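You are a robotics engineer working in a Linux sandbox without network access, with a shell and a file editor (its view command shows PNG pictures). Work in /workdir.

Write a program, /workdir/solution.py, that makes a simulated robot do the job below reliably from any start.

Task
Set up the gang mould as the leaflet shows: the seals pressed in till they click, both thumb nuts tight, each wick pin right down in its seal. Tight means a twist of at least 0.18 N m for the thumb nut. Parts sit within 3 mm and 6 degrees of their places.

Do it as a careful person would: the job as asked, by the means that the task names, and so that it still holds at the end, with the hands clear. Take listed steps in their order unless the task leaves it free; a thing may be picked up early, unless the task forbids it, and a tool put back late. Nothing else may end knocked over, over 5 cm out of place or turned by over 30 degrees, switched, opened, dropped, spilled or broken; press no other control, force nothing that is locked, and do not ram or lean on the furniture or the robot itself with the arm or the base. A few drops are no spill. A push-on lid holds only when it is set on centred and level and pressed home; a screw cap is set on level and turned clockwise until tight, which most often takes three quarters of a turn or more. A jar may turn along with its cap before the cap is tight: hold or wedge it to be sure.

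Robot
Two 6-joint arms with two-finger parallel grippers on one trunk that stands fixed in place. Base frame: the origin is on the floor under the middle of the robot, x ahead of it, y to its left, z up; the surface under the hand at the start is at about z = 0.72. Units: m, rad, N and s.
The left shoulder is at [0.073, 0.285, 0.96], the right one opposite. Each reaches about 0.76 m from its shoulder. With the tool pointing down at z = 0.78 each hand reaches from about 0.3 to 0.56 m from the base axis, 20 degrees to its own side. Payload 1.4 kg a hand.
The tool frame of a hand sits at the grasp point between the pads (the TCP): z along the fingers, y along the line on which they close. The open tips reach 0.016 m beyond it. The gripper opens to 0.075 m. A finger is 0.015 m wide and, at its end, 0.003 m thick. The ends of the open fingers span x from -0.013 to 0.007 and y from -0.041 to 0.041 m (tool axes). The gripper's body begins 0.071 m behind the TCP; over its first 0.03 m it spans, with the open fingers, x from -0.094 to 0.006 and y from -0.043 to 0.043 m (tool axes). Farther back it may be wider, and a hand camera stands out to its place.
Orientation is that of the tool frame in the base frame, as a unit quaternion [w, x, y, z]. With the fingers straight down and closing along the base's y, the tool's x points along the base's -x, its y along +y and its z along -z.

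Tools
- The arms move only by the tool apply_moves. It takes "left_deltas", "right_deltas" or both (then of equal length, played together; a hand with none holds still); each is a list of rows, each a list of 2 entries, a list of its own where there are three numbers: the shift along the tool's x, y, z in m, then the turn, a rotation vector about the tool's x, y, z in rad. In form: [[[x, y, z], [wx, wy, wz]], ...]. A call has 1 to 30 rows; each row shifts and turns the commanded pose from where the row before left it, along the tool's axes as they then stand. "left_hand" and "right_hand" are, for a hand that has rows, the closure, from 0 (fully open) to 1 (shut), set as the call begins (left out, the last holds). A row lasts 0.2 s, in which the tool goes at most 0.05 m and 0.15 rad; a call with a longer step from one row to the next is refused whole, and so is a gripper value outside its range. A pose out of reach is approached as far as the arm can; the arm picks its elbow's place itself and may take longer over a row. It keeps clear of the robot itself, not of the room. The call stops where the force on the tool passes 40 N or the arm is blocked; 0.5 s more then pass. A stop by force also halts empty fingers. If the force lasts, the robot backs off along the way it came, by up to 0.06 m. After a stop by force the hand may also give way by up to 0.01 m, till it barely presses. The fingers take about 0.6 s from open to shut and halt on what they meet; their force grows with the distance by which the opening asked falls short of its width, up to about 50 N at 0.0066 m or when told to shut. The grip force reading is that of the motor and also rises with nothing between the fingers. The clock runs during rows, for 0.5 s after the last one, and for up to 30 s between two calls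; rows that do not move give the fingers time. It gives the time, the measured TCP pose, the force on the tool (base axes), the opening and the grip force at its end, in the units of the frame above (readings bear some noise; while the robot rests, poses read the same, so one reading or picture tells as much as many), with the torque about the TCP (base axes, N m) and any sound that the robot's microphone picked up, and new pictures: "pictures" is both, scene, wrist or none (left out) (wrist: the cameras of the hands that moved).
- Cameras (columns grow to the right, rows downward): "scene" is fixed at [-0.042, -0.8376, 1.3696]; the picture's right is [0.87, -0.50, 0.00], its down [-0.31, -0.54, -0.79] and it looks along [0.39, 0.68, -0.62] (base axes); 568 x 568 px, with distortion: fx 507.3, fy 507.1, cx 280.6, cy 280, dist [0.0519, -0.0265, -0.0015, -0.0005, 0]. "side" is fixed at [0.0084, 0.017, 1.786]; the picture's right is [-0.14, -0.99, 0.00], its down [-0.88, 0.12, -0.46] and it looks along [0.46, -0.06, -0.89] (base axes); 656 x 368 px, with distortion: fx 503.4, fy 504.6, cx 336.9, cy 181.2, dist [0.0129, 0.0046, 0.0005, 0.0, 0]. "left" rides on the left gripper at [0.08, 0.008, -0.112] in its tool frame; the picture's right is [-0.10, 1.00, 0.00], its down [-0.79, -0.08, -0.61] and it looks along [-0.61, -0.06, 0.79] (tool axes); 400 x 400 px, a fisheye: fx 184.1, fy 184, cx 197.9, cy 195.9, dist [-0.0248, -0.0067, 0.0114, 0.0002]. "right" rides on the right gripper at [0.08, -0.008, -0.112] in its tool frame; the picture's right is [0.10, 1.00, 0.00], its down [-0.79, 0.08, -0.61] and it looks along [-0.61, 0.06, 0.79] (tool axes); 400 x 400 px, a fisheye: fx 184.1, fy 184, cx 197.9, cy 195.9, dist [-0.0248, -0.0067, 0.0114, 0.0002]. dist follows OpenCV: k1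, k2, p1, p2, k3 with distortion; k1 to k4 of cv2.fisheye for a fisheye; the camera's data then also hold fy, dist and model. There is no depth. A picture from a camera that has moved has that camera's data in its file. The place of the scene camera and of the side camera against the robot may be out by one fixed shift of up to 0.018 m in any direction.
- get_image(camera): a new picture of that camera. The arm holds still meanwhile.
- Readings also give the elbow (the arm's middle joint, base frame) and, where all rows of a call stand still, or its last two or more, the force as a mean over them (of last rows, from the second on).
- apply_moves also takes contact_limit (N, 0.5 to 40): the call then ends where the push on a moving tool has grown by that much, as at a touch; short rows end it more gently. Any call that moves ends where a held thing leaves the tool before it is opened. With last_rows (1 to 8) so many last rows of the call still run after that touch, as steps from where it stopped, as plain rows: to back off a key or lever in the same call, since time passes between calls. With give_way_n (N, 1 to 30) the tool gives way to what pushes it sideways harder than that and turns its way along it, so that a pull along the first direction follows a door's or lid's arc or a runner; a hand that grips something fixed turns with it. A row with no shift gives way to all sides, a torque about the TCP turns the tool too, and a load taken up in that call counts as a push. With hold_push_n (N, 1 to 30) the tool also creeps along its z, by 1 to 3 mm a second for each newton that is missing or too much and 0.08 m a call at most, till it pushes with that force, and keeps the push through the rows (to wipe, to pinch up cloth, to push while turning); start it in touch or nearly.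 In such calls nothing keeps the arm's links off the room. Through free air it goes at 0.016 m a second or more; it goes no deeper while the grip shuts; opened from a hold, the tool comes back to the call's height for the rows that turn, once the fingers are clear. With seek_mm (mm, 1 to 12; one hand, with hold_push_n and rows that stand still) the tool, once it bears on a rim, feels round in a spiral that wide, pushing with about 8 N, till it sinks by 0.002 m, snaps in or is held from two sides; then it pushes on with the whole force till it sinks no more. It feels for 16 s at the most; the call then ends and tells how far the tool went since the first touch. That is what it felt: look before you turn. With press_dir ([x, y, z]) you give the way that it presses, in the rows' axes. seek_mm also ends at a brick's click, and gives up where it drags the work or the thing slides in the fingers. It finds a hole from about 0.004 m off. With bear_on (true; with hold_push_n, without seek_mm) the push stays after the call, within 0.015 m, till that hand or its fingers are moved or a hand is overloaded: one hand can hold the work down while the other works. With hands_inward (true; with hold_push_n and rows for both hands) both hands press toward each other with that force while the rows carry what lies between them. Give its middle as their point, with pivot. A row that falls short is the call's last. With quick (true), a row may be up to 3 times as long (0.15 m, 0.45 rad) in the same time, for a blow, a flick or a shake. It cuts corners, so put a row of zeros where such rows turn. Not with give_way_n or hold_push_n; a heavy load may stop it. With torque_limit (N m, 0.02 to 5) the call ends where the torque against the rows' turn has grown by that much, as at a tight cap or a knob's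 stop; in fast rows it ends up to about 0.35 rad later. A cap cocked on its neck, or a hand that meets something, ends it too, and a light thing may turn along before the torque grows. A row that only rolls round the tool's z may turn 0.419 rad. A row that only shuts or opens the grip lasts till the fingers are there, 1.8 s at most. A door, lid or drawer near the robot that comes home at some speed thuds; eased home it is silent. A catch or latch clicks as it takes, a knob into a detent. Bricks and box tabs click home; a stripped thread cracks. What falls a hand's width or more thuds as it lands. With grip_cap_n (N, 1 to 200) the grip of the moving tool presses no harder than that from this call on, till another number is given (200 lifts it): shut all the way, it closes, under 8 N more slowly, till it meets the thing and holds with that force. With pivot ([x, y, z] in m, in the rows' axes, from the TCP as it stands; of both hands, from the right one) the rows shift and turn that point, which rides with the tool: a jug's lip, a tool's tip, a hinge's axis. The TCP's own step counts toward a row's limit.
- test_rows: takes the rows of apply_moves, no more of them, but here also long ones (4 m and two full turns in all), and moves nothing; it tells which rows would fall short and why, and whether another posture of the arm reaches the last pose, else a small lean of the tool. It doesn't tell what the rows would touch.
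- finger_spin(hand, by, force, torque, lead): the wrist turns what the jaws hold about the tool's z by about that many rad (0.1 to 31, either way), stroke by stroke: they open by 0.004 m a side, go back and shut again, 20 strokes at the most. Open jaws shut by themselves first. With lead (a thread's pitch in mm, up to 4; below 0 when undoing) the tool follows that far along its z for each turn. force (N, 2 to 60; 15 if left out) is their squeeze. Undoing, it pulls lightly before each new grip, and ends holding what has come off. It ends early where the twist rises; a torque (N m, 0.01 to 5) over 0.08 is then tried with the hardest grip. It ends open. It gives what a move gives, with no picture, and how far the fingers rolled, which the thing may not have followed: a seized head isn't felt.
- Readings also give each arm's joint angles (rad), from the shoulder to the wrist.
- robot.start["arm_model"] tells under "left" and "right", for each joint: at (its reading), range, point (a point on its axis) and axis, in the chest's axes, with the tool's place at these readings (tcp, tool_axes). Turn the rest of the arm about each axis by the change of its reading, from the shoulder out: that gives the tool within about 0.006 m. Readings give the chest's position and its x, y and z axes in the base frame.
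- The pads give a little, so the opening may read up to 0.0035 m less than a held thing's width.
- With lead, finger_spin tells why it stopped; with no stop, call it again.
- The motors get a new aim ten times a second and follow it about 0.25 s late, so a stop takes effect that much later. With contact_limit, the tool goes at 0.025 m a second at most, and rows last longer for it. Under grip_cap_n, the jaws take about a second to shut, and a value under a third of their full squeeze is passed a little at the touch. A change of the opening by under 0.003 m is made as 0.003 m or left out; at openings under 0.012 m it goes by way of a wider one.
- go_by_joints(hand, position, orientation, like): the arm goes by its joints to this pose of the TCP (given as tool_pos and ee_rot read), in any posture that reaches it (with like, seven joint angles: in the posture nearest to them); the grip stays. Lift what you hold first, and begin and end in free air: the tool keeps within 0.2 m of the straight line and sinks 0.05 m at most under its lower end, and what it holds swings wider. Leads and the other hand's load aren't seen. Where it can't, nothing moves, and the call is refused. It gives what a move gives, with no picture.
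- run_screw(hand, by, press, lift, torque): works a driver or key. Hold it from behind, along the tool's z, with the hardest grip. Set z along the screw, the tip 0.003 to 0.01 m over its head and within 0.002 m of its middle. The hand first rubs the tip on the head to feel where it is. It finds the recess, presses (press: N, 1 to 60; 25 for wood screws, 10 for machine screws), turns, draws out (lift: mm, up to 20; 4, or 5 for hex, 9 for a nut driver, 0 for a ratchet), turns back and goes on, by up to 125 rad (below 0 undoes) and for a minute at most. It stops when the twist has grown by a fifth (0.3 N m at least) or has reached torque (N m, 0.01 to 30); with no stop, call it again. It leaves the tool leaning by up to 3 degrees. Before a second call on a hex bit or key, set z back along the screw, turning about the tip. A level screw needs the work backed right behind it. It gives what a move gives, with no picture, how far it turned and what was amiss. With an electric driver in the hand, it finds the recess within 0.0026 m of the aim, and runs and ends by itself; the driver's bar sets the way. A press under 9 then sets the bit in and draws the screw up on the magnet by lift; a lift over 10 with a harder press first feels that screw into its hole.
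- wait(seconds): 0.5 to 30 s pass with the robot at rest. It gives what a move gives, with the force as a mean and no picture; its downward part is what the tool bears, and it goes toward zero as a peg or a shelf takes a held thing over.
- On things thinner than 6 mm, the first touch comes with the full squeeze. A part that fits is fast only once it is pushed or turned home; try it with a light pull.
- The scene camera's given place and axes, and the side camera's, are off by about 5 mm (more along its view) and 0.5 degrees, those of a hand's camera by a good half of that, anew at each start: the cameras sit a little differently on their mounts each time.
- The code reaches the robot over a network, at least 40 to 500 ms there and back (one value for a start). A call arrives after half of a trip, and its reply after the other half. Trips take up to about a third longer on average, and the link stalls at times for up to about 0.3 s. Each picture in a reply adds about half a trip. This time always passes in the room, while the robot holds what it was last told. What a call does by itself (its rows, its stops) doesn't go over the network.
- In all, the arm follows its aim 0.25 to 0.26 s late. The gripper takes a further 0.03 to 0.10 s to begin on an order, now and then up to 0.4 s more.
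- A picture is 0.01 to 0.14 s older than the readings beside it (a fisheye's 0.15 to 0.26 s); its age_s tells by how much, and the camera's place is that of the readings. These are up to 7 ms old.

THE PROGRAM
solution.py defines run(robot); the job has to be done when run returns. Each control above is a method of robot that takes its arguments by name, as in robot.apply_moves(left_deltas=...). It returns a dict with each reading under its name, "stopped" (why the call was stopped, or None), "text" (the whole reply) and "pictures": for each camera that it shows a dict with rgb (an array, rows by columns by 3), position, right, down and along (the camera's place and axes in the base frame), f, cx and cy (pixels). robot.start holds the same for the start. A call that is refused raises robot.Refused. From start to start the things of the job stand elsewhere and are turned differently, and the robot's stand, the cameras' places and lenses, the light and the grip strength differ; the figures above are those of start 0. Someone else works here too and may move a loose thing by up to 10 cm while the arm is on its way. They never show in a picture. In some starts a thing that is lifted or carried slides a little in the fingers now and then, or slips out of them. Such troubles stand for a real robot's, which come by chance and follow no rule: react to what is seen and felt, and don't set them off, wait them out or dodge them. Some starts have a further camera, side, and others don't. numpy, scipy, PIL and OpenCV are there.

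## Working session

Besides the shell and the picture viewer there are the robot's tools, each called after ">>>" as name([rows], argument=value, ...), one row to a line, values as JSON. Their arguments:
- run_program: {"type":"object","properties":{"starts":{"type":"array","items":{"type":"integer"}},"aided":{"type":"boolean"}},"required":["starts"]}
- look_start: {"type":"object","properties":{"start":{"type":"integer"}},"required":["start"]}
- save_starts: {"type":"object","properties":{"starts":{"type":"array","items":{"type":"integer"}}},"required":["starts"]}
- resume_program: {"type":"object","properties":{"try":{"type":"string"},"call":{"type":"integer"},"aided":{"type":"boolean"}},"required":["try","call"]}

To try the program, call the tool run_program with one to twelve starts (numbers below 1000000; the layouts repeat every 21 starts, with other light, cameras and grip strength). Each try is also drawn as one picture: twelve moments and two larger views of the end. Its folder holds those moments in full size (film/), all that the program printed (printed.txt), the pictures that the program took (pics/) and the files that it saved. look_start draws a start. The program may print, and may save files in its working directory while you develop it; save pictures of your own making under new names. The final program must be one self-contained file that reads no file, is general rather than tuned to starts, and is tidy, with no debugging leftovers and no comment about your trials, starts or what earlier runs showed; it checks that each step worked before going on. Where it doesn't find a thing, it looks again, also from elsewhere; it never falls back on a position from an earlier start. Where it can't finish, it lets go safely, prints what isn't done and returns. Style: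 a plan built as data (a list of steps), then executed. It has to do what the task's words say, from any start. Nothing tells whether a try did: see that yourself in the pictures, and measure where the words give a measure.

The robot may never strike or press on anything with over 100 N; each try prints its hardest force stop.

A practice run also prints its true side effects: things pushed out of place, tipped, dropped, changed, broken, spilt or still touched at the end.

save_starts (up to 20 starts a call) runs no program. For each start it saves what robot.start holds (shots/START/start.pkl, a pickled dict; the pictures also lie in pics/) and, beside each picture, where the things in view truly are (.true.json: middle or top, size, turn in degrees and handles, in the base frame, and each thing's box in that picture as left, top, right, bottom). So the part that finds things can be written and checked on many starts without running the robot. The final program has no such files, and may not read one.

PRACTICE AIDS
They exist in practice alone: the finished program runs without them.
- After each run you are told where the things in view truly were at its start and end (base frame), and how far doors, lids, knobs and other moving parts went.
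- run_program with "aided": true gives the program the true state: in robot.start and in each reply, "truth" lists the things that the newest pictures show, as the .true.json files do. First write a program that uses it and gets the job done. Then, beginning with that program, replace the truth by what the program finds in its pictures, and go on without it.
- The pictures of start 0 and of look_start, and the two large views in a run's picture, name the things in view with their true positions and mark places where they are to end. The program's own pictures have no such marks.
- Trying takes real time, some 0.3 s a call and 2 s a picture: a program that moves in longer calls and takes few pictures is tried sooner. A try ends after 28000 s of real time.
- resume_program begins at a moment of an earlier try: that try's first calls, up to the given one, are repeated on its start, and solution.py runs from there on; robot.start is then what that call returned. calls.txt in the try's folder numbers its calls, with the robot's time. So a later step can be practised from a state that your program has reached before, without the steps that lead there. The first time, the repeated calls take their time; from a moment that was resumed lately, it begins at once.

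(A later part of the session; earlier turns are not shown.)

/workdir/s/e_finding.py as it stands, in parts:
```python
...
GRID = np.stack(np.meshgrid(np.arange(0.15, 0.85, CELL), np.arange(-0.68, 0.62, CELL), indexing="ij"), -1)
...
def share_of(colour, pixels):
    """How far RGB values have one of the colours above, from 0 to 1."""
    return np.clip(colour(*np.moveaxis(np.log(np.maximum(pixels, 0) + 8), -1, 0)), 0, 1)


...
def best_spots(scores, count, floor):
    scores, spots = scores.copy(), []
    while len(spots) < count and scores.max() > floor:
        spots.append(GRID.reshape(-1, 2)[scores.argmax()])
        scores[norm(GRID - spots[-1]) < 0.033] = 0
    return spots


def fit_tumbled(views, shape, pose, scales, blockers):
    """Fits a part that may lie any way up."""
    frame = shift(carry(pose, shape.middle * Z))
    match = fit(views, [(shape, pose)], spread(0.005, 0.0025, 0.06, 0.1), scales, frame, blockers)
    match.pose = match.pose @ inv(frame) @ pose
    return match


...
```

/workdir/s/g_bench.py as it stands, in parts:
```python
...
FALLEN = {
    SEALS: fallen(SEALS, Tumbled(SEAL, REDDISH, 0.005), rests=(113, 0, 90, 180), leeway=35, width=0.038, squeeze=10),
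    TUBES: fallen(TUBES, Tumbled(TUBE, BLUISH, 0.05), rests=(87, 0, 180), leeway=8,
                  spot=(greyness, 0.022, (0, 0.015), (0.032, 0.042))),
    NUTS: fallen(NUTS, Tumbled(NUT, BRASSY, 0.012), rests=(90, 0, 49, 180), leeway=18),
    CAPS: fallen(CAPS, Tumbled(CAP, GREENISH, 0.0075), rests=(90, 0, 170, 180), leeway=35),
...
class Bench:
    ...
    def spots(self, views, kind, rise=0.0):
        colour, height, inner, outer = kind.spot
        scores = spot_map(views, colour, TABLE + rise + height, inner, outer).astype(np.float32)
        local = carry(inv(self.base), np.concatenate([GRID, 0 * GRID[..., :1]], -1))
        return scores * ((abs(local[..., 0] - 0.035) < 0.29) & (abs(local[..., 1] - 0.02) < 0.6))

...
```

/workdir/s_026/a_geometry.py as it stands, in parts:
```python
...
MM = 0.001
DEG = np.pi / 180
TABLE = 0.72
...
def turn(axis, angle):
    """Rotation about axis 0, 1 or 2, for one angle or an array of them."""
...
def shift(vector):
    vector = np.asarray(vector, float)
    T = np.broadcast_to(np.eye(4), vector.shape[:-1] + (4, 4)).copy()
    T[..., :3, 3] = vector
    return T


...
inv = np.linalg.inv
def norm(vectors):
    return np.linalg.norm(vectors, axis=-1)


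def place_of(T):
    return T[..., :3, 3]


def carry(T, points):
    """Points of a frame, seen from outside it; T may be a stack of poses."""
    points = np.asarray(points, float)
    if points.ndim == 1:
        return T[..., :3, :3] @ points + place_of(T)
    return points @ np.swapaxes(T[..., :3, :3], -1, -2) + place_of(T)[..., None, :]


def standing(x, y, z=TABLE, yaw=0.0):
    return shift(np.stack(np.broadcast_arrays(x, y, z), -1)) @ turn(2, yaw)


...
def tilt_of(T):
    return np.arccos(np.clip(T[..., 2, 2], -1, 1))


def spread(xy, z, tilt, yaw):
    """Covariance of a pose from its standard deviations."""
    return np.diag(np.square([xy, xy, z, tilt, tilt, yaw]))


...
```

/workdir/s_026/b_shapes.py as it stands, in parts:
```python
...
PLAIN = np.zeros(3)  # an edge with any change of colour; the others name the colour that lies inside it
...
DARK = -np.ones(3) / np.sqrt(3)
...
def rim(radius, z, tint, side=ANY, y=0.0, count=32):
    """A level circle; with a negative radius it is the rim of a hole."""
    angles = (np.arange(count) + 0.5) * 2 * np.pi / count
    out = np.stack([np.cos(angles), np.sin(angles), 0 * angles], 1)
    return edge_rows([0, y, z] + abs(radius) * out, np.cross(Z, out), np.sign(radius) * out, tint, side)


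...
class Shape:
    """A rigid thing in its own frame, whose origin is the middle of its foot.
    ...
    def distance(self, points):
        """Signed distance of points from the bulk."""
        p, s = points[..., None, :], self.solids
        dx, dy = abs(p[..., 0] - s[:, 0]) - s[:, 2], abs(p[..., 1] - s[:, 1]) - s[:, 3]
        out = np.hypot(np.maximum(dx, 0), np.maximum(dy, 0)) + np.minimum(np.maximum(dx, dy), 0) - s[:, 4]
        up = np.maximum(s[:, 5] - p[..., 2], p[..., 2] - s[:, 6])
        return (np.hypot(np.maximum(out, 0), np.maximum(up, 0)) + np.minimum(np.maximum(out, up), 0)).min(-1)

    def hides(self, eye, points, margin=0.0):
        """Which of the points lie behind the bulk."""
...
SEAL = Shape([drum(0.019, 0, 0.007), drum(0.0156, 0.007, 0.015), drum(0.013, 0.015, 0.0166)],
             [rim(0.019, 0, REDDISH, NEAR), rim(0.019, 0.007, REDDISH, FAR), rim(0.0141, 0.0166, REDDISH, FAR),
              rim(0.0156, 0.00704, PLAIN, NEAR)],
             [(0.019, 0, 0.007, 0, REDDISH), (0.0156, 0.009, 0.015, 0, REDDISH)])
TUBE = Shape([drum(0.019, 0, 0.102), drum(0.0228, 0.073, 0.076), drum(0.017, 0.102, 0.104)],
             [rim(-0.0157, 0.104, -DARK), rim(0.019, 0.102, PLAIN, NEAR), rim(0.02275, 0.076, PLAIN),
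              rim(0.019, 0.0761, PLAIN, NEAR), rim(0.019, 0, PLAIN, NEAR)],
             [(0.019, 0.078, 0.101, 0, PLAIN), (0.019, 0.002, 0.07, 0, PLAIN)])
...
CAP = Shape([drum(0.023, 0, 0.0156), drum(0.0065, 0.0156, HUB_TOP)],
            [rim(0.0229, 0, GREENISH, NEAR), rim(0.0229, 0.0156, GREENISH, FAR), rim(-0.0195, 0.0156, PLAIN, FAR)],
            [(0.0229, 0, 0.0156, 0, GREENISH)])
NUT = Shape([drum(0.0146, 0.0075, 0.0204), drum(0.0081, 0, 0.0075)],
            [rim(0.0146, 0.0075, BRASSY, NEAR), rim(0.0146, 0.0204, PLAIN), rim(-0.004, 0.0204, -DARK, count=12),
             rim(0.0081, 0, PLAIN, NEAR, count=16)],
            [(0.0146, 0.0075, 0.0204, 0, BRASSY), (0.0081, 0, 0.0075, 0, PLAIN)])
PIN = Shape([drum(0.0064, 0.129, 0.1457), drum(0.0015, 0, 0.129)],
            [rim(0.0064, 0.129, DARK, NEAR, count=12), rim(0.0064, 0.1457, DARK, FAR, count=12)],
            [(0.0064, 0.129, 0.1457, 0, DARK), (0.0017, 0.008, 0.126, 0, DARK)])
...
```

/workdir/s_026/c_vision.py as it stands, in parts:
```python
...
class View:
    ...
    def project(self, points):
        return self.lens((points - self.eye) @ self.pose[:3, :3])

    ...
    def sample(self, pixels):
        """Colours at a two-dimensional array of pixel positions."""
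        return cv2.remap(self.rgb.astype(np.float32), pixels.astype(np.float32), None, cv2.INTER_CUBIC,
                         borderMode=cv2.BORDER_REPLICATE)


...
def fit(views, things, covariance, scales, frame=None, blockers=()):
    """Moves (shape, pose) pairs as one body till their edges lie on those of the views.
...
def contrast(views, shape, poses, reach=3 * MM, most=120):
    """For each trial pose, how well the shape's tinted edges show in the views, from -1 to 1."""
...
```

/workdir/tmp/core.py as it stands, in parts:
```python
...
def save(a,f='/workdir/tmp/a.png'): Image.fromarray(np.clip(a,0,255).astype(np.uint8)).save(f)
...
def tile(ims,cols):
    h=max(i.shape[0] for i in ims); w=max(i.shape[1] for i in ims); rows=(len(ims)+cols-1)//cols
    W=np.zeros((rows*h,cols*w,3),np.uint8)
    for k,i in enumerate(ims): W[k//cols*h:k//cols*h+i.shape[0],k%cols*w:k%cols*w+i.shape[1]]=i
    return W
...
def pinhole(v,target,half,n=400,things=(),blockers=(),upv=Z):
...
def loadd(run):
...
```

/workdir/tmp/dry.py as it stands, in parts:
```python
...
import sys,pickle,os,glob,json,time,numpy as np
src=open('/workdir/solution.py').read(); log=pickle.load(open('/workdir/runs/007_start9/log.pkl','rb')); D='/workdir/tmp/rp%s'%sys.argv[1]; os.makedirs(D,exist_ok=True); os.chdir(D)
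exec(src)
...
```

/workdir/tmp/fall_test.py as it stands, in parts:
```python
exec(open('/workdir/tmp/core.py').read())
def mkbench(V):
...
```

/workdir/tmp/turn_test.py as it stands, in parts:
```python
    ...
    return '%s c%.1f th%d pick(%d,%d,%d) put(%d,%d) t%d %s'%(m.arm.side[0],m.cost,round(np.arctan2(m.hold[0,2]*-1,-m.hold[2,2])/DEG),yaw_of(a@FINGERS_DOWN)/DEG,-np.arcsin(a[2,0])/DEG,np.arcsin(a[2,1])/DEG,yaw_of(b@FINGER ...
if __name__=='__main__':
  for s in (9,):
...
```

```bash
cd /workdir; for s in 10 2 9; do echo == $s; grep -v "found\|look\|settle\|press\|let go" runs/026_start$s/notes.txt | cut -c1-170; done
```

```text
== 10
== ck 36 t 63.1 survey
LABEL 38 nut 0 [544.9, -311.9] [0.49] 3.43
LABEL 40 nut 0 [538.7, -310.4] [0.46] 1.87
LABEL 42 nut 0 [542.8, -316.9] [0.94] 0.84
move nut right [10.03, 45.0, 0.0, 84.0] [355.0, -288.1, 733.7]
   locate nut 45 0.91 [0.9, -1.0, 0.4]
   locate nut 45 0.76 [0.1, 1.1, 0.2]
   gripped 29.0 21.9
LABEL 60 nut 90 [354.0, -299.9] [0.4, 0.34] 91.49
LABEL 62 nut 90 [349.6, -295.3] [0.38, 0.43] 50.77
LABEL 64 nut 90 [356.7, -289.9] [0.45, 0.63] 50.36
move nut left [inf, 180.0, 50.36, 180.0] [355.0, 195.0, 740.4]
TROUBLE nut inf
== ck 68 t 174.9 over
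LABEL 71 cap 0 [348.5, -99.2] [0.9] 0.06
LABEL 73 cap 0 [347.7, -98.4] [0.87] 0.52
LABEL 75 cap 0 [348.7, -100.3] [0.84] 0.86
move cap left [10.14, 30.0, 0.0, 84.0] [358.7, 188.5, 742.9]
   locate cap 48 0.98 [0.9, -0.8, 0.7]
   locate cap 49 0.96 [-0.4, -0.2, 0.2]
   gripped 44.6 16.4
LABEL 95 cap 90 [351.0, 196.3] [0.96] 89.35
LABEL 97 cap 90 [344.6, 192.4] [0.76] 89.56
LABEL 99 cap 90 [344.6, 192.7] [0.77] 90.31
move cap left [3.84, 100.0, 90.31, 150.0] [356.9, 56.8, 745.0]
   locate cap 70 0.67 [-0.2, 0.7, 0.6]
   locate cap 70 0.69 [0.9, 0.9, 0.2]
   gripped 44.6 15.6
LABEL 115 cap 180 [352.9, 62.2] [0.8, 0.98] 179.87
LABEL 117 cap 180 [348.4, 69.2] [0.98, 0.8] 177.73
LABEL 119 cap 180 [348.3, 70.4] [0.64, 0.72] 174.58
LABEL 121 cap 180 [347.6, 68.1] [0.8, 0.73] 173.46
move cap left [10.33, 150.0, 173.46, 97.0] [351.3, 201.4, 744.7]
   locate cap 27 1.0 [0.7, -0.9, -1.2]
   locate cap 27 1.0 [-0.1, -0.0, -0.5]
   gripped 44.6 16.1
LABEL 138 cap 90 [352.0, 194.3] [0.12] 89.97
LABEL 140 cap 90 [334.2, 183.5] [0.8] 88.84
move cap left [3.53, 40.0, 88.84, 35.0] [358.7, 192.8, 733.2]
   locate cap 68 0.76 [1.4, -0.6, 0.6]
   locate cap 52 0.71 [-1.2, -2.3, -0.1]
   gripped 43.7 15.8
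LABEL 155 cap 0 [354.6, 193.1] [0.79] 0.95
LABEL 157 cap 0 [358.6, 188.8] [0.79] 1.48
== ck 157 t 461.6 over
LABEL 159 seal 0 [400.8, 122.0] [0.68] 2.38
LABEL 161 seal 0 [402.8, 120.4] [0.72] 3.31
LABEL 163 seal 0 [401.4, 122.3] [0.73] 3.8
move seal left [9.98, 35.0, 0.0, 84.0] [357.5, 100.7, 738.9]
   locate seal 103 0.78 [0.5, 1.6, -0.3]
   locate seal 99 0.76 [0.1, -0.3, -0.2]
   gripped 35.3 10.0
LABEL 182 seal 90 [352.1, 102.7] [0.19, 0.19] 113.35
LABEL 184 seal 90 [340.2, 124.7] [0.67, 0.32] 115.46
LABEL 186 seal 90 [339.7, 129.0] [0.45, 0.45] 114.35
move seal left [2.33, 115.0, 114.35, 150.0] [356.3, 102.8, 740.9]
   locate seal 96 0.3 [0.3, 0.3, -0.0]
   locate seal 92 0.24 [0.2, -0.2, 0.7]
TROUBLE seal the seal is not where it was
== ck 194 t 574.0 over
LABEL 197 tube 0 [349.1, -28.7] [0.5] 1.71
LABEL 199 tube 0 [348.1, -28.7] [0.35] 1.26
LABEL 201 tube 0 [348.7, -28.7] [0.41] 0.8
move tube left [4.4, 60.0, 0.0, 84.0] [355.0, 154.7, 738.9]
   locate tube 139 0.3 [-0.7, -0.1, 0.6]
   locate tube 129 0.34 [-0.0, -1.6, -0.3]
   gripped 43.9 59.4
   gripped 43.9 59.4
TROUBLE tube the fingers missed the tube
== ck 221 t 664.0 over
   ! 222 heard: thud
real 764 sim 669.3 calls 223 cpu 231
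== 2
== ck 36 t 58.5 survey
LABEL 38 nut 0 [544.6, -203.3] [0.65] 0.63
LABEL 40 nut 0 [541.3, -204.2] [0.34] 1.28
LABEL 42 nut 0 [535.1, -211.9] [0.68] 0.46
move nut right [10.3, 50.0, 0.0, 90.0] [331.0, -259.6, 734.6]
   locate nut 45 0.82 [1.4, 1.4, -0.6]
   locate nut 47 0.72 [-0.4, -0.7, 0.5]
   gripped 29.0 22.5
LABEL 58 nut 90 [322.4, -268.2] [0.39, 0.37] 87.62
LABEL 60 nut 90 [314.4, -264.5] [0.34, 0.66] 46.83
LABEL 62 nut 90 [318.5, -265.3] [0.47, 0.46] 91.39
move nut left [3.84, 140.0, 91.39, 150.0] [307.0, 50.2, 745.0]
   locate nut 58 0.57 [1.4, -2.1, 2.8]
   locate nut 55 0.58 [-0.4, 0.8, 0.6]
   gripped 19.6 22.4
TROUBLE nut the fingers missed the nut
== ck 77 t 186.0 over
LABEL 80 cap 0 [317.3, -38.4] [0.88] 0.62
LABEL 82 cap 0 [317.6, -38.4] [0.83] 0.79
LABEL 84 cap 0 [318.1, -39.9] [0.81] 1.22
move cap right [9.73, 35.0, 0.0, 84.0] [310.0, 7.5, 742.9]
   locate cap 55 0.89 [0.8, -1.2, 1.1]
   locate cap 48 0.94 [-0.3, 0.1, -0.1]
   gripped 44.6 17.2
LABEL 104 cap 90 [310.2, 2.0] [0.69] 89.23
LABEL 106 cap 90 [309.7, -0.2] [0.78] 87.56
LABEL 108 cap 90 [308.8, 0.2] [0.66] 88.85
move cap right [4.0, 100.0, 88.85, 150.0] [310.0, 63.8, 745.0]
   locate cap 71 0.7 [-1.1, -0.1, -0.4]
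   locate cap 70 0.71 [0.4, 0.6, 0.2]
   gripped 44.4 16.5
LABEL 127 cap 180 [310.5, 62.5] [0.7, 0.12] 172.38
LABEL 129 cap 180 [311.2, 51.3] [0.82, 0.94] 179.91
LABEL 131 cap 180 [310.9, 51.8] [0.92, 0.92] 177.2
LABEL 133 cap 180 [309.8, 49.8] [0.8, 0.72] 174.89
move cap left [10.02, 130.0, 174.89, 90.0] [306.3, 53.5, 743.0]
   locate cap 51 0.69 [-0.0, -3.8, -0.1]
   locate cap 51 0.49 [-0.4, 0.9, -0.3]
   gripped 45.1 16.8
LABEL 149 cap 90 [309.3, 60.9] [0.37] 87.04
LABEL 151 cap 90 [311.4, 58.4] [0.76] 88.45
move cap right [3.54, 85.0, 88.45, 35.0] [310.0, 55.7, 733.2]
   locate cap 51 0.78 [-0.6, 0.5, -0.8]
   locate cap 50 0.64 [-0.1, -0.4, 0.4]
   gripped 43.9 17.4
LABEL 172 cap 0 [312.4, 61.5] [0.84] 0.92
LABEL 174 cap 0 [315.7, 60.1] [0.87] 0.94
== ck 174 t 472.2 over
LABEL 176 seal 0 [323.9, 197.8] [0.61] 3.96
LABEL 178 seal 0 [325.2, 197.0] [0.69] 1.24
LABEL 180 seal 0 [325.4, 198.5] [0.68] 2.34
move seal right [9.83, 45.0, 0.0, 84.0] [327.5, -265.7, 738.9]
   locate seal 91 0.68 [1.4, 4.6, 0.9]
   locate seal 89 0.57 [-0.5, -1.8, 0.2]
   gripped 35.2 9.7
LABEL 200 seal 90 [342.1, -266.8] [0.42, 0.42] 114.49
LABEL 202 seal 90 [355.0, -260.0] [0.48, 0.44] 114.0
LABEL 204 seal 90 [357.2, -252.9] [0.48, 0.39] 111.82
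move seal right [2.33, 150.0, 111.82, 150.0] [322.5, -270.0, 740.9]
   locate seal 30 0.23 [-1.7, -1.2, -0.7]
TROUBLE seal the seal is not where it was
== ck 210 t 584.0 over
LABEL 213 tube 0 [626.6, 246.5] [0.28] 4.33
LABEL 215 tube 0 [627.4, 245.8] [0.19] 0.54
LABEL 217 tube 0 [641.6, 253.7] [0.48] 2.06
move tube left [4.53, 60.0, 0.0, 84.0] [334.9, 28.1, 738.9]
   locate tube 142 0.25 [2.1, 1.7, -0.3]
TROUBLE tube the tube is not where it was
== ck 223 t 640.3 over
real 717 sim 644.3 calls 225 cpu 194
== 9
== ck 36 t 63.9 survey
LABEL 38 nut 0 [462.8, -292.1] [0.4] 3.34
LABEL 40 nut 0 [457.4, -291.9] [0.39] 2.11
LABEL 42 nut 0 [462.7, -298.9] [0.91] 0.75
move nut right [10.19, 50.0, 0.0, 84.0] [325.0, -258.1, 733.7]
   locate nut 44 0.77 [-0.9, -1.4, 0.8]
   locate nut 44 0.68 [0.3, 2.0, -0.4]
   gripped 29.3 21.1
LABEL 58 nut 90 [323.3, -267.9] [0.49, 0.36] 90.61
LABEL 60 nut 90 [316.1, -262.3] [0.47, 0.74] 46.75
LABEL 62 nut 90 [324.6, -268.4] [0.53, 0.72] 49.24
move nut left [inf, 180.0, 49.24, 180.0] [325.0, -270.0, 740.4]
TROUBLE nut inf
== ck 66 t 170.1 over
LABEL 69 cap 0 [263.4, -75.3] [0.03] 0.55
LABEL 71 cap 0 [252.2, -85.0] [0.06] 0.29
LABEL 73 cap 0 [240.5, -88.5] [0.16] 0.93
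move cap right [11.57, 35.0, 0.0, 84.0] [445.0, -262.5, 742.9]
   locate cap 54 0.13 [-2.5, 2.8, -0.4]
TROUBLE cap the cap is not where it was
== ck 79 t 229.1 over
LABEL 82 seal 0 [261.0, 80.7] [0.65] 0.59
LABEL 84 seal 0 [261.6, 80.2] [0.67] 1.87
LABEL 86 seal 0 [260.4, 80.7] [0.74] 0.71
move seal left [10.31, 35.0, 0.0, 84.0] [389.3, 167.5, 738.9]
   locate seal 103 0.83 [-0.2, 0.5, 0.5]
   locate seal 98 0.76 [0.0, -0.3, 0.8]
   gripped 35.0 7.1
   ! 98 stopped in row 2 (left hand): the held thing left the tool; the commanded pose is now the measured one
TROUBLE seal the left arm stopped: stopped in row 2 (left hand): the held thing left the tool; the commanded pose is now the measured one
== ck 102 t 311.1 over
LABEL 105 tube 0 [326.2, 209.4] [0.43] 0.81
LABEL 107 tube 0 [327.5, 208.9] [0.44] 2.15
LABEL 109 tube 0 [326.5, 210.1] [0.39] 1.25
move tube left [4.66, 55.0, 0.0, 84.0] [230.3, 180.0, 738.9]
   locate tube 143 0.31 [-2.0, 3.3, 0.8]
   locate tube 132 0.25 [1.0, -2.8, -0.2]
TROUBLE tube the tube is not where it was
== ck 117 t 373.3 over
real 476 sim 378.1 calls 119 cpu 138
```

```bash
cd /workdir; cat > tmp/lab.py <<'EOF'
exec(open('/workdir/tmp/core.py').read())
def labelled(pat='026_*'):
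    out=[]
    for run in sorted(glob.glob('/workdir/runs/'+pat)):
        D=loadd(run); L=[l.split() for l in open(run+'/notes.txt') if l.startswith('LABEL')]
        for l in L:
            xy=np.array([float(l[4].strip('[,')),float(l[5].strip('],'))])/1000
            out.append((run.split('/')[-1],int(l[1]),l[2],int(l[3]),xy,D[int(l[1])]))
    return out
if __name__=='__main__':
    ims=[]
    for run,n,name,lab,xy,v in labelled():
        if name in sys.argv[1] and str(lab) in sys.argv[2].split(','):
            im=pinhole(v,[*xy,.735 if name!='tube' else .77],.04 if name!='tube' else .08,220); cv2.putText(im,'%s %d %d'%(run[4:],n,lab),(2,14),0,.5,(255,255,255)); ims.append(im)
    save(tile(ims,6))
EOF
python tmp/lab.py nut,seal 0,90
```

```text
(no output)
```

View /workdir/tmp/a.png

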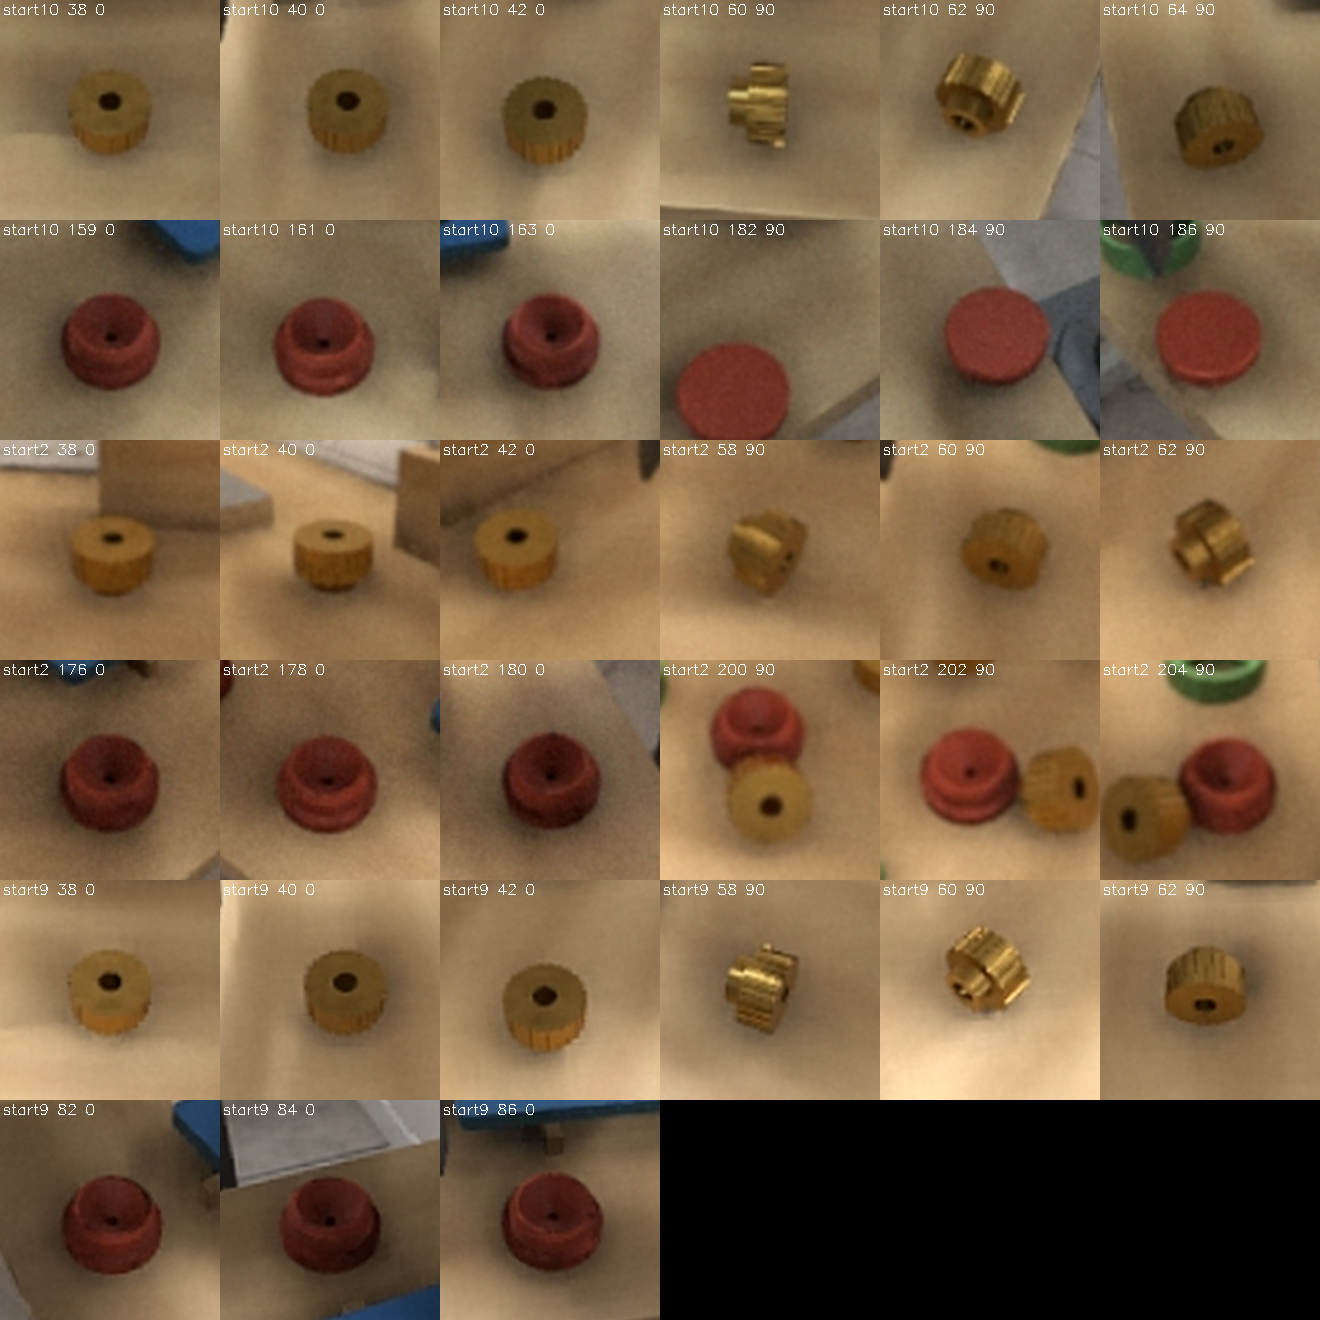

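```bash
cd /workdir; python tmp/lab.py cap 0,90,180
```

```text
(no output)
```

View /workdir/tmp/a.png

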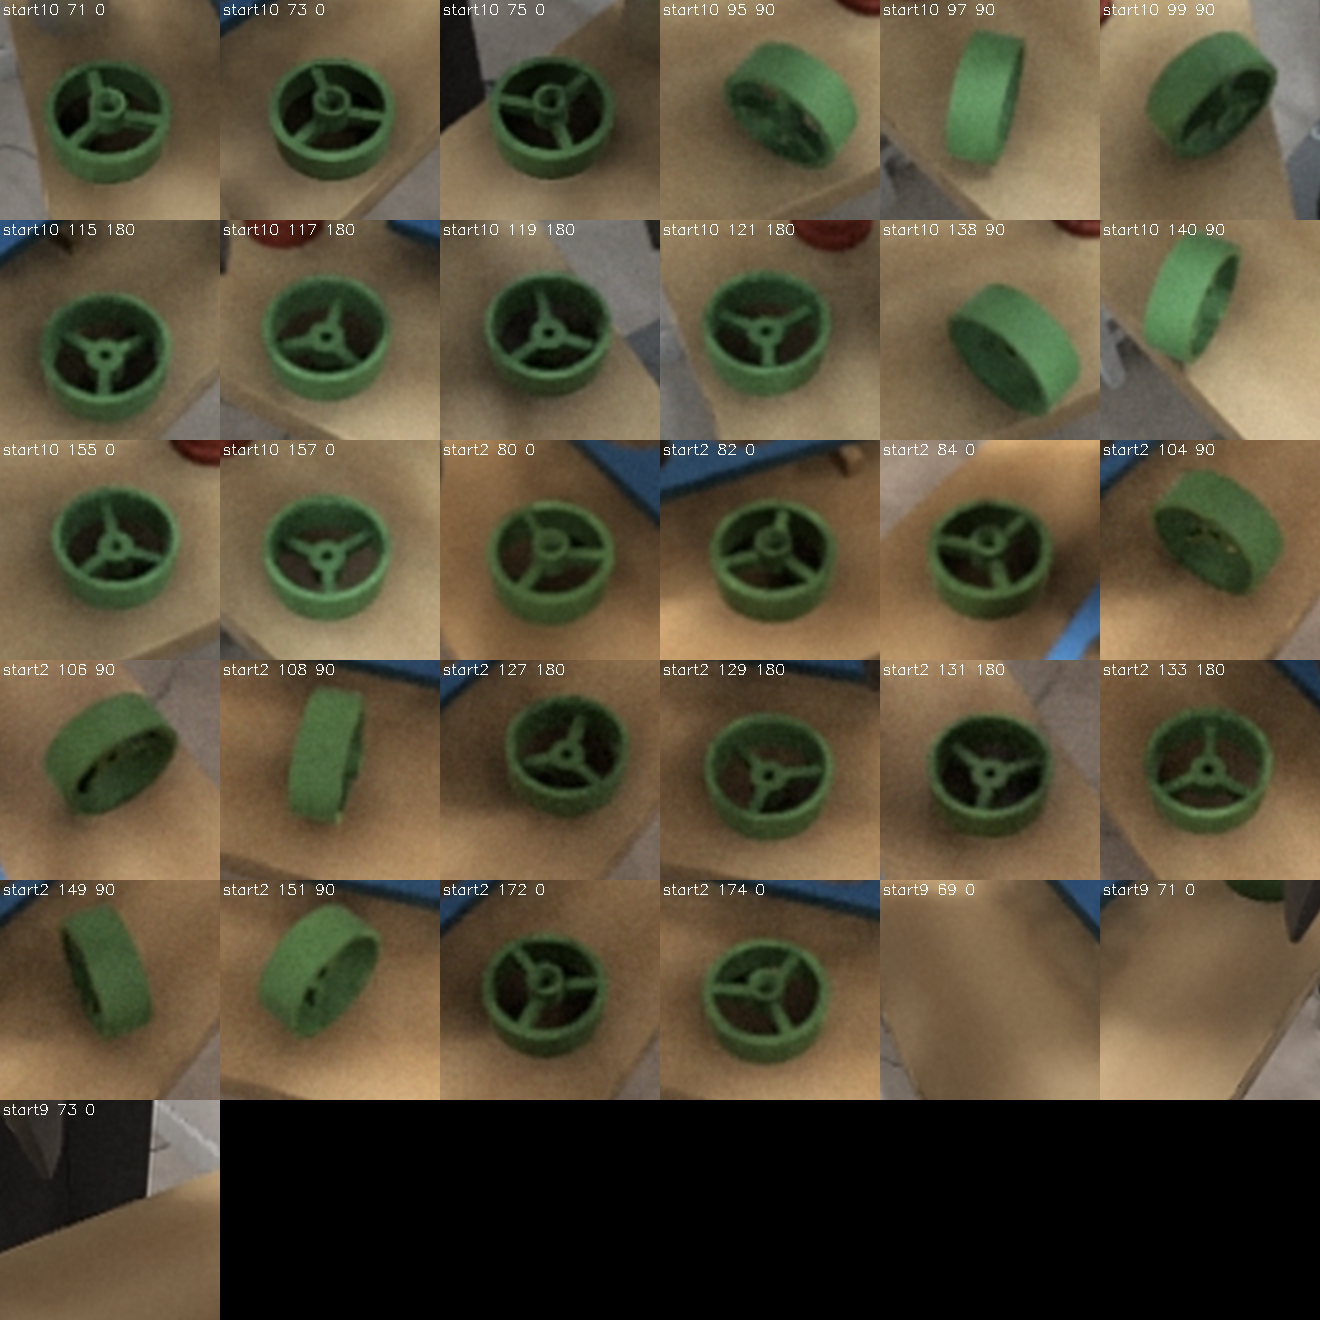

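```bash
cd /workdir; cat > tmp/att.py <<'EOF'
exec(open('/workdir/tmp/lab.py').read().split("if __name__")[0])
from copy import copy
class Tumbled(Shape):
    def __init__(self, shape, middle, holes=()):
        rims, skin = [], []
        for radius, z0, z1 in shape.solids[:, 4:]:
            for z, up in ((z0, -1), (z1, 1)):
                rims.append(rim(radius, z, -DARK, count=8 + int(2 * radius / MM)))
                rims[-1][:, 6:9] = (rims[-1][:, 6:9] + up * Z) / np.sqrt(2)
            skin += [rim(radius, z, -DARK, count=8) for z in np.linspace(z0, z1, 3 + int((z1 - z0) / 0.012))[1:-1]]
        super().__init__(shape.solids, rims, [(*solid, 0, -DARK) for solid in shape.solids[:, 4:]])
        skin = np.vstack(skin + [rows[::3] for rows in rims])
        self.skin = Shape([], [skin[self.distance(skin[:, :3] + MM * skin[:, 6:9]) > 0.9 * MM]])
        self.middle, self.holes = middle, holes

    def outline(self, eye):
        rows = super().outline(eye)
        rays = rows[:, :3] - eye
        across = np.cross(rays, rows[:, 3:6])
        rows[:, 6:9] = across * (np.sign((across * rows[:, 6:9]).sum(1)) / (norm(across) + 1e-12))[:, None]
        return rows[~self.hides(eye, 2 * (rays + 0.4 * MM * rows[:, 6:9]) + eye)]

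    def lying(self, tilt):
        lowest = (self.solids[:, 5:] * np.cos(tilt) - self.solids[:, 4:5] * np.sin(tilt)).min()
        return shift([-self.middle * np.sin(tilt), 0, -lowest]) @ turn(1, tilt)
def keyed(view,colour):
    k=copy(view); k.rgb=np.repeat(60*share_of(colour,cv2.GaussianBlur(view.rgb.astype(np.float32),(0,0),0.6))[...,None],3,-1); return k
def hole_shows(view, pose, holes):
    eye = carry(inv(pose), view.eye)
    for z, up, radius in holes:
        if up * (eye[2] - z) > 0.45 * norm(eye):
            rings = np.array([rim(k * radius, z, PLAIN, count=12)[:, :3] for k in (0.4, 1.2 + MM / radius)])
            pixels = view.project(carry(pose, rings.reshape(-1, 3)))
            nudges = np.array(list(product((-1, 0, 1), repeat=2)))[:, None]
            inner, outer = np.log(np.maximum(view.sample(pixels + nudges), 0).sum(-1) + 30).reshape(9, 2, -1).transpose(1, 0, 2)
            return np.clip((np.quantile(outer, 0.3, axis=1) - inner.mean(1)).max() / 0.2, 0, 1.5) - 0.6
    return 0.0
M=dict(seal=(Tumbled(SEAL,.007,[(.004,1,.002)]),redness,(113,0,90,180)),
 nut=(Tumbled(NUT,.012,[(.0204,1,.0036),(0,-1,.0036)]),brassiness,(90,0,49,180)),
 cap=(Tumbled(CAP,.008,[(.019,1,.0035),(.011,-1,.002)]),greenness,(90,0,180)),
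 tube=(Tumbled(TUBE,.05),greyness,(87,0,180)),pin=(Tumbled(PIN,.135),greyness,(88,75,100)))
def lyings(views, name, foot, along):
    shape,colour,rests=M[name]; keys=[keyed(v,colour) for v in views]; out=[]
    length = shape.solids[:, 6].max()
    for tilt in np.array(rests)*DEG:
        yaws = np.linspace(0, 2 * np.pi, 2 * int((length + 0.01) * np.sin(tilt) / 0.0024) or 1, endpoint=False)
        offsets = list(product(np.linspace(-along, along, 5 + 2 * int(along / 0.012)), np.arange(-8, 9, 4) * MM, [0]))
        trials = standing(*foot, yaws)[:, None] @ shift(offsets) @ shape.lying(tilt)
        scores = contrast(keys, shape.skin, trials.reshape(-1, 4, 4), min(shape.solids[:, 4].min(), 3 * MM), 200)
        start = trials.reshape(-1,4,4)[scores.argmax()]
        middle = shift(carry(start, length / 2 * Z))
        for s in [start, middle @ turn(2, np.pi) @ inv(middle) @ start][:len(yaws)]:
            pose=fit_tumbled(keys, shape, s, (5, 4, 3, 2, 1.5), ()).pose; sc=[]
            for v,k in zip(views,keys):
                m=fit([k],[(shape,pose)],spread(.0015,.0015,1e-3,1e-3),(3,2,1.5,1))
                sc.append([m.support,contrast([k],shape,m.pose[None],MM)[0],hole_shows(v,m.pose,shape.holes),norm(place_of(m.pose-pose))/MM])
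            out.append((pose,np.mean(sc,0)))
    return out
def groups(pat):
    G={}
    for run,n,name,lab,xy,v in labelled(pat):
        key=next((k for k in G if k[0]==run and k[2]==name and k[3]==lab and n-G[k][-1][0]<=3),(run,n,name,lab)); G.setdefault(key,[]).append((n,xy,v))
    return G
FIX={('026_start10',182):180,('026_start10',155):180,('026_start2',200):0,('026_start9',69):None}
if __name__=='__main__':
  ims=[]
  for (run,n,name,lab),rows in groups(sys.argv[1]).items():
    lab=FIX.get((run,n),lab)
    if lab is None or name not in sys.argv[2]: continue
    V=[r[2] for r in rows]; xy=rows[-1][1]; k=[k for k in FALLEN.values() if k.name==name][0]
    b=object.__new__(Bench); b.base=V[0].base; S=b.spots(V,k)*(norm(GRID-xy)<.05); xy=best_spots(S,1,-1)[0] if name!='tube' else xy
    out=lyings(V,name,np.r_[xy,TABLE],.008); f=lambda s:s[0]*.5+s[1]+.3*s[2]; out.sort(key=lambda o:-f(o[1]))
    print(run[4:],n,name,lab,'%.2f'%S.max(),' '.join('[%d z%d: %.2f %.2f h%.1f d%.1f =%.2f]'%(tilt_of(p)/DEG,(carry(p,M[name][0].middle*Z)[2]-carry(M[name][0].lying(tilt_of(p)),M[name][0].middle*Z)[2]-TABLE)/MM,*s,f(s)) for p,s in out[:3]))
    for v in V[:2]: ims.append(pinhole(v,carry(out[0][0],M[name][0].middle*Z),.035 if name!='tube' else .08,180,[(M[name][0],out[0][0])]))
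  save(tile(ims,8))
EOF
python tmp/att.py '026_*' nut,seal,cap,tube
```

```text
start10 38 nut 0 0.63 [1 z0: 0.97 0.81 h0.9 d3.0 =1.57] [178 z7: 0.94 0.82 h0.7 d2.8 =1.51] [47 z0: 0.65 0.73 h0.6 d0.8 =1.23]
start10 60 nut 90 0.64 [173 z4: 0.56 0.61 h-0.1 d1.3 =0.85] [89 z0: 0.46 0.58 h0.0 d0.4 =0.81] [48 z0: 0.45 0.54 h0.0 d0.5 =0.77]
start10 71 cap 0 0.79 [2 z0: 0.85 0.83 h0.9 d1.6 =1.52] [177 z-2: 0.86 0.83 h-0.0 d1.7 =1.25] [85 z-4: 0.21 0.25 h0.2 d1.2 =0.42]
start10 95 cap 90 0.64 [91 z0: 0.92 0.86 h0.0 d2.0 =1.32] [88 z0: 0.87 0.83 h-0.3 d2.1 =1.18] [177 z1: 0.15 0.22 h0.0 d0.8 =0.30]
start10 115 cap 180 0.79 [178 z0: 0.92 0.87 h0.9 d1.7 =1.60] [1 z3: 0.92 0.87 h-0.3 d1.7 =1.25] [97 z-9: 0.38 0.47 h0.4 d0.9 =0.80]
start10 138 cap 90 0.64 [89 z0: 0.91 0.88 h0.0 d2.5 =1.33] [90 z0: 0.91 0.87 h0.0 d2.6 =1.33] [178 z2: 0.22 0.28 h0.1 d0.6 =0.44]
start10 155 cap 180 0.74 [178 z0: 0.92 0.87 h0.9 d1.1 =1.60] [1 z2: 0.92 0.87 h-0.4 d1.1 =1.21] [91 z-1: 0.24 0.24 h0.0 d0.5 =0.36]
start10 159 seal 0 0.86 [176 z-6: 0.44 0.47 h0.0 d0.6 =0.69] [89 z-4: 0.35 0.37 h0.3 d0.4 =0.63] [1 z-2: 0.43 0.49 h-0.4 d1.2 =0.59]
start10 182 seal 180 0.90 [175 z-2: 0.75 0.74 h0.0 d3.0 =1.11] [111 z-7: 0.46 0.66 h0.0 d1.5 =0.89] [1 z5: 0.68 0.69 h-0.5 d2.9 =0.87]
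start10 197 tube 0 0.17 [1 z1: 0.52 0.52 h0.0 d0.7 =0.78] [178 z0: 0.27 0.26 h0.0 d0.3 =0.39] [88 z-2: 0.13 0.08 h0.0 d0.8 =0.15]
start2 38 nut 0 0.49 [4 z0: 0.77 0.77 h0.6 d1.2 =1.34] [43 z-2: 0.51 0.66 h0.0 d1.0 =0.91] [176 z5: 0.58 0.70 h-0.4 d1.1 =0.87]
start2 58 nut 90 0.65 [92 z0: 0.31 0.56 h0.1 d0.8 =0.73] [49 z1: 0.42 0.59 h-0.3 d0.7 =0.70] [90 z0: 0.40 0.54 h-0.2 d2.2 =0.69]
start2 80 cap 0 0.75 [2 z-1: 0.64 0.63 h0.9 d2.4 =1.22] [177 z-3: 0.64 0.62 h-0.2 d2.4 =0.90] [87 z-2: 0.22 0.25 h0.3 d0.3 =0.45]
start2 104 cap 90 0.66 [86 z0: 0.60 0.69 h0.0 d2.0 =0.99] [93 z0: 0.59 0.62 h0.0 d0.9 =0.91] [177 z2: 0.19 0.25 h0.9 d0.2 =0.61]
start2 127 cap 180 0.68 [178 z0: 0.60 0.68 h0.9 d2.2 =1.25] [1 z1: 0.60 0.69 h-0.4 d2.2 =0.85] [100 z-4: 0.23 0.25 h0.4 d0.3 =0.50]
start2 149 cap 90 0.60 [88 z0: 0.56 0.62 h0.0 d1.3 =0.90] [91 z1: 0.51 0.55 h-0.2 d0.9 =0.76] [179 z3: 0.19 0.25 h0.4 d0.7 =0.46]
start2 172 cap 0 0.69 [1 z-1: 0.62 0.67 h0.9 d2.3 =1.25] [179 z-4: 0.62 0.66 h0.2 d2.3 =1.04] [91 z0: 0.24 0.22 h0.0 d0.8 =0.33]
start2 176 seal 0 0.92 [2 z-1: 0.80 0.76 h0.5 d3.5 =1.30] [175 z-7: 0.64 0.76 h0.0 d2.0 =1.08] [111 z-10: 0.38 0.49 h0.0 d1.2 =0.68]
start2 200 seal 0 0.93 [85 z-6: 0.35 0.42 h0.4 d0.7 =0.73] [174 z-6: 0.44 0.49 h0.0 d0.6 =0.71] [0 z0: 0.46 0.54 h-0.3 d1.0 =0.68]
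start2 213 tube 0 0.09 [6 z-4: 0.15 0.09 h0.0 d1.2 =0.17] [176 z-1: 0.13 0.06 h0.0 d0.9 =0.13] [88 z0: 0.02 0.01 h0.0 d0.1 =0.03]
start9 38 nut 0 0.63 [0 z0: 0.99 0.82 h0.9 d2.2 =1.58] [179 z6: 1.00 0.82 h0.7 d2.1 =1.54] [47 z-1: 0.65 0.75 h0.6 d1.3 =1.25]
start9 58 nut 90 0.66 [91 z0: 0.75 0.81 h0.3 d1.5 =1.27] [43 z0: 0.48 0.61 h-0.2 d1.2 =0.79] [177 z6: 0.48 0.61 h-0.3 d1.1 =0.77]
start9 82 seal 0 0.88 [5 z-1: 0.81 0.84 h0.7 d3.0 =1.45] [178 z-5: 0.60 0.74 h0.0 d0.9 =1.04] [89 z-5: 0.28 0.39 h0.3 d1.1 =0.62]
start9 105 tube 0 0.05 [1 z0: 0.42 0.43 h0.0 d2.6 =0.64] [178 z-2: 0.19 0.13 h0.0 d0.6 =0.23] [89 z-3: 0.09 0.06 h0.0 d0.5 =0.10]
```

```bash
cd /workdir; cat > tmp/att2.py <<'EOF'
exec(open('/workdir/tmp/att.py').read().split("if __name__")[0])
ims=[]
for (run,n,name,lab),rows in groups('026_*').items():
    if (run[4:],n) in [('start10',60),('start10',159),('start2',58),('start2',80),('start2',104),('start2',213),('start10',197),('start9',105),('start2',176)]:
        for r in rows[:2]:
            v=r[2]; k=keyed(v,M[name][1]); k.rgb=(k.rgb*4).astype(np.uint8); t=[*r[1],.77 if name=='tube' else .733]; h=.08 if name=='tube' else .04
            ims+=[pinhole(v,t,h,170),pinhole(k,t,h,170)]
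save(tile(ims,8))
EOF
python tmp/att2.py
```

```text
Traceback (most recent call last):
  File "/workdir/tmp/att2.py", line 1, in <module>
    exec(open('/workdir/tmp/att.py').read().split("if __name__")[0])
    ~~~~^^^^^^^^^^^^^^^^^^^^^^^^^^^^^^^^^^^^^^^^^^^^^^^^^^^^^^^^^^^^
  File "<string>", line 1
    exec(open('/workdir/tmp/lab.py').read().split("
                                                  ^
SyntaxError: unterminated string literal (detected at line 1)
```

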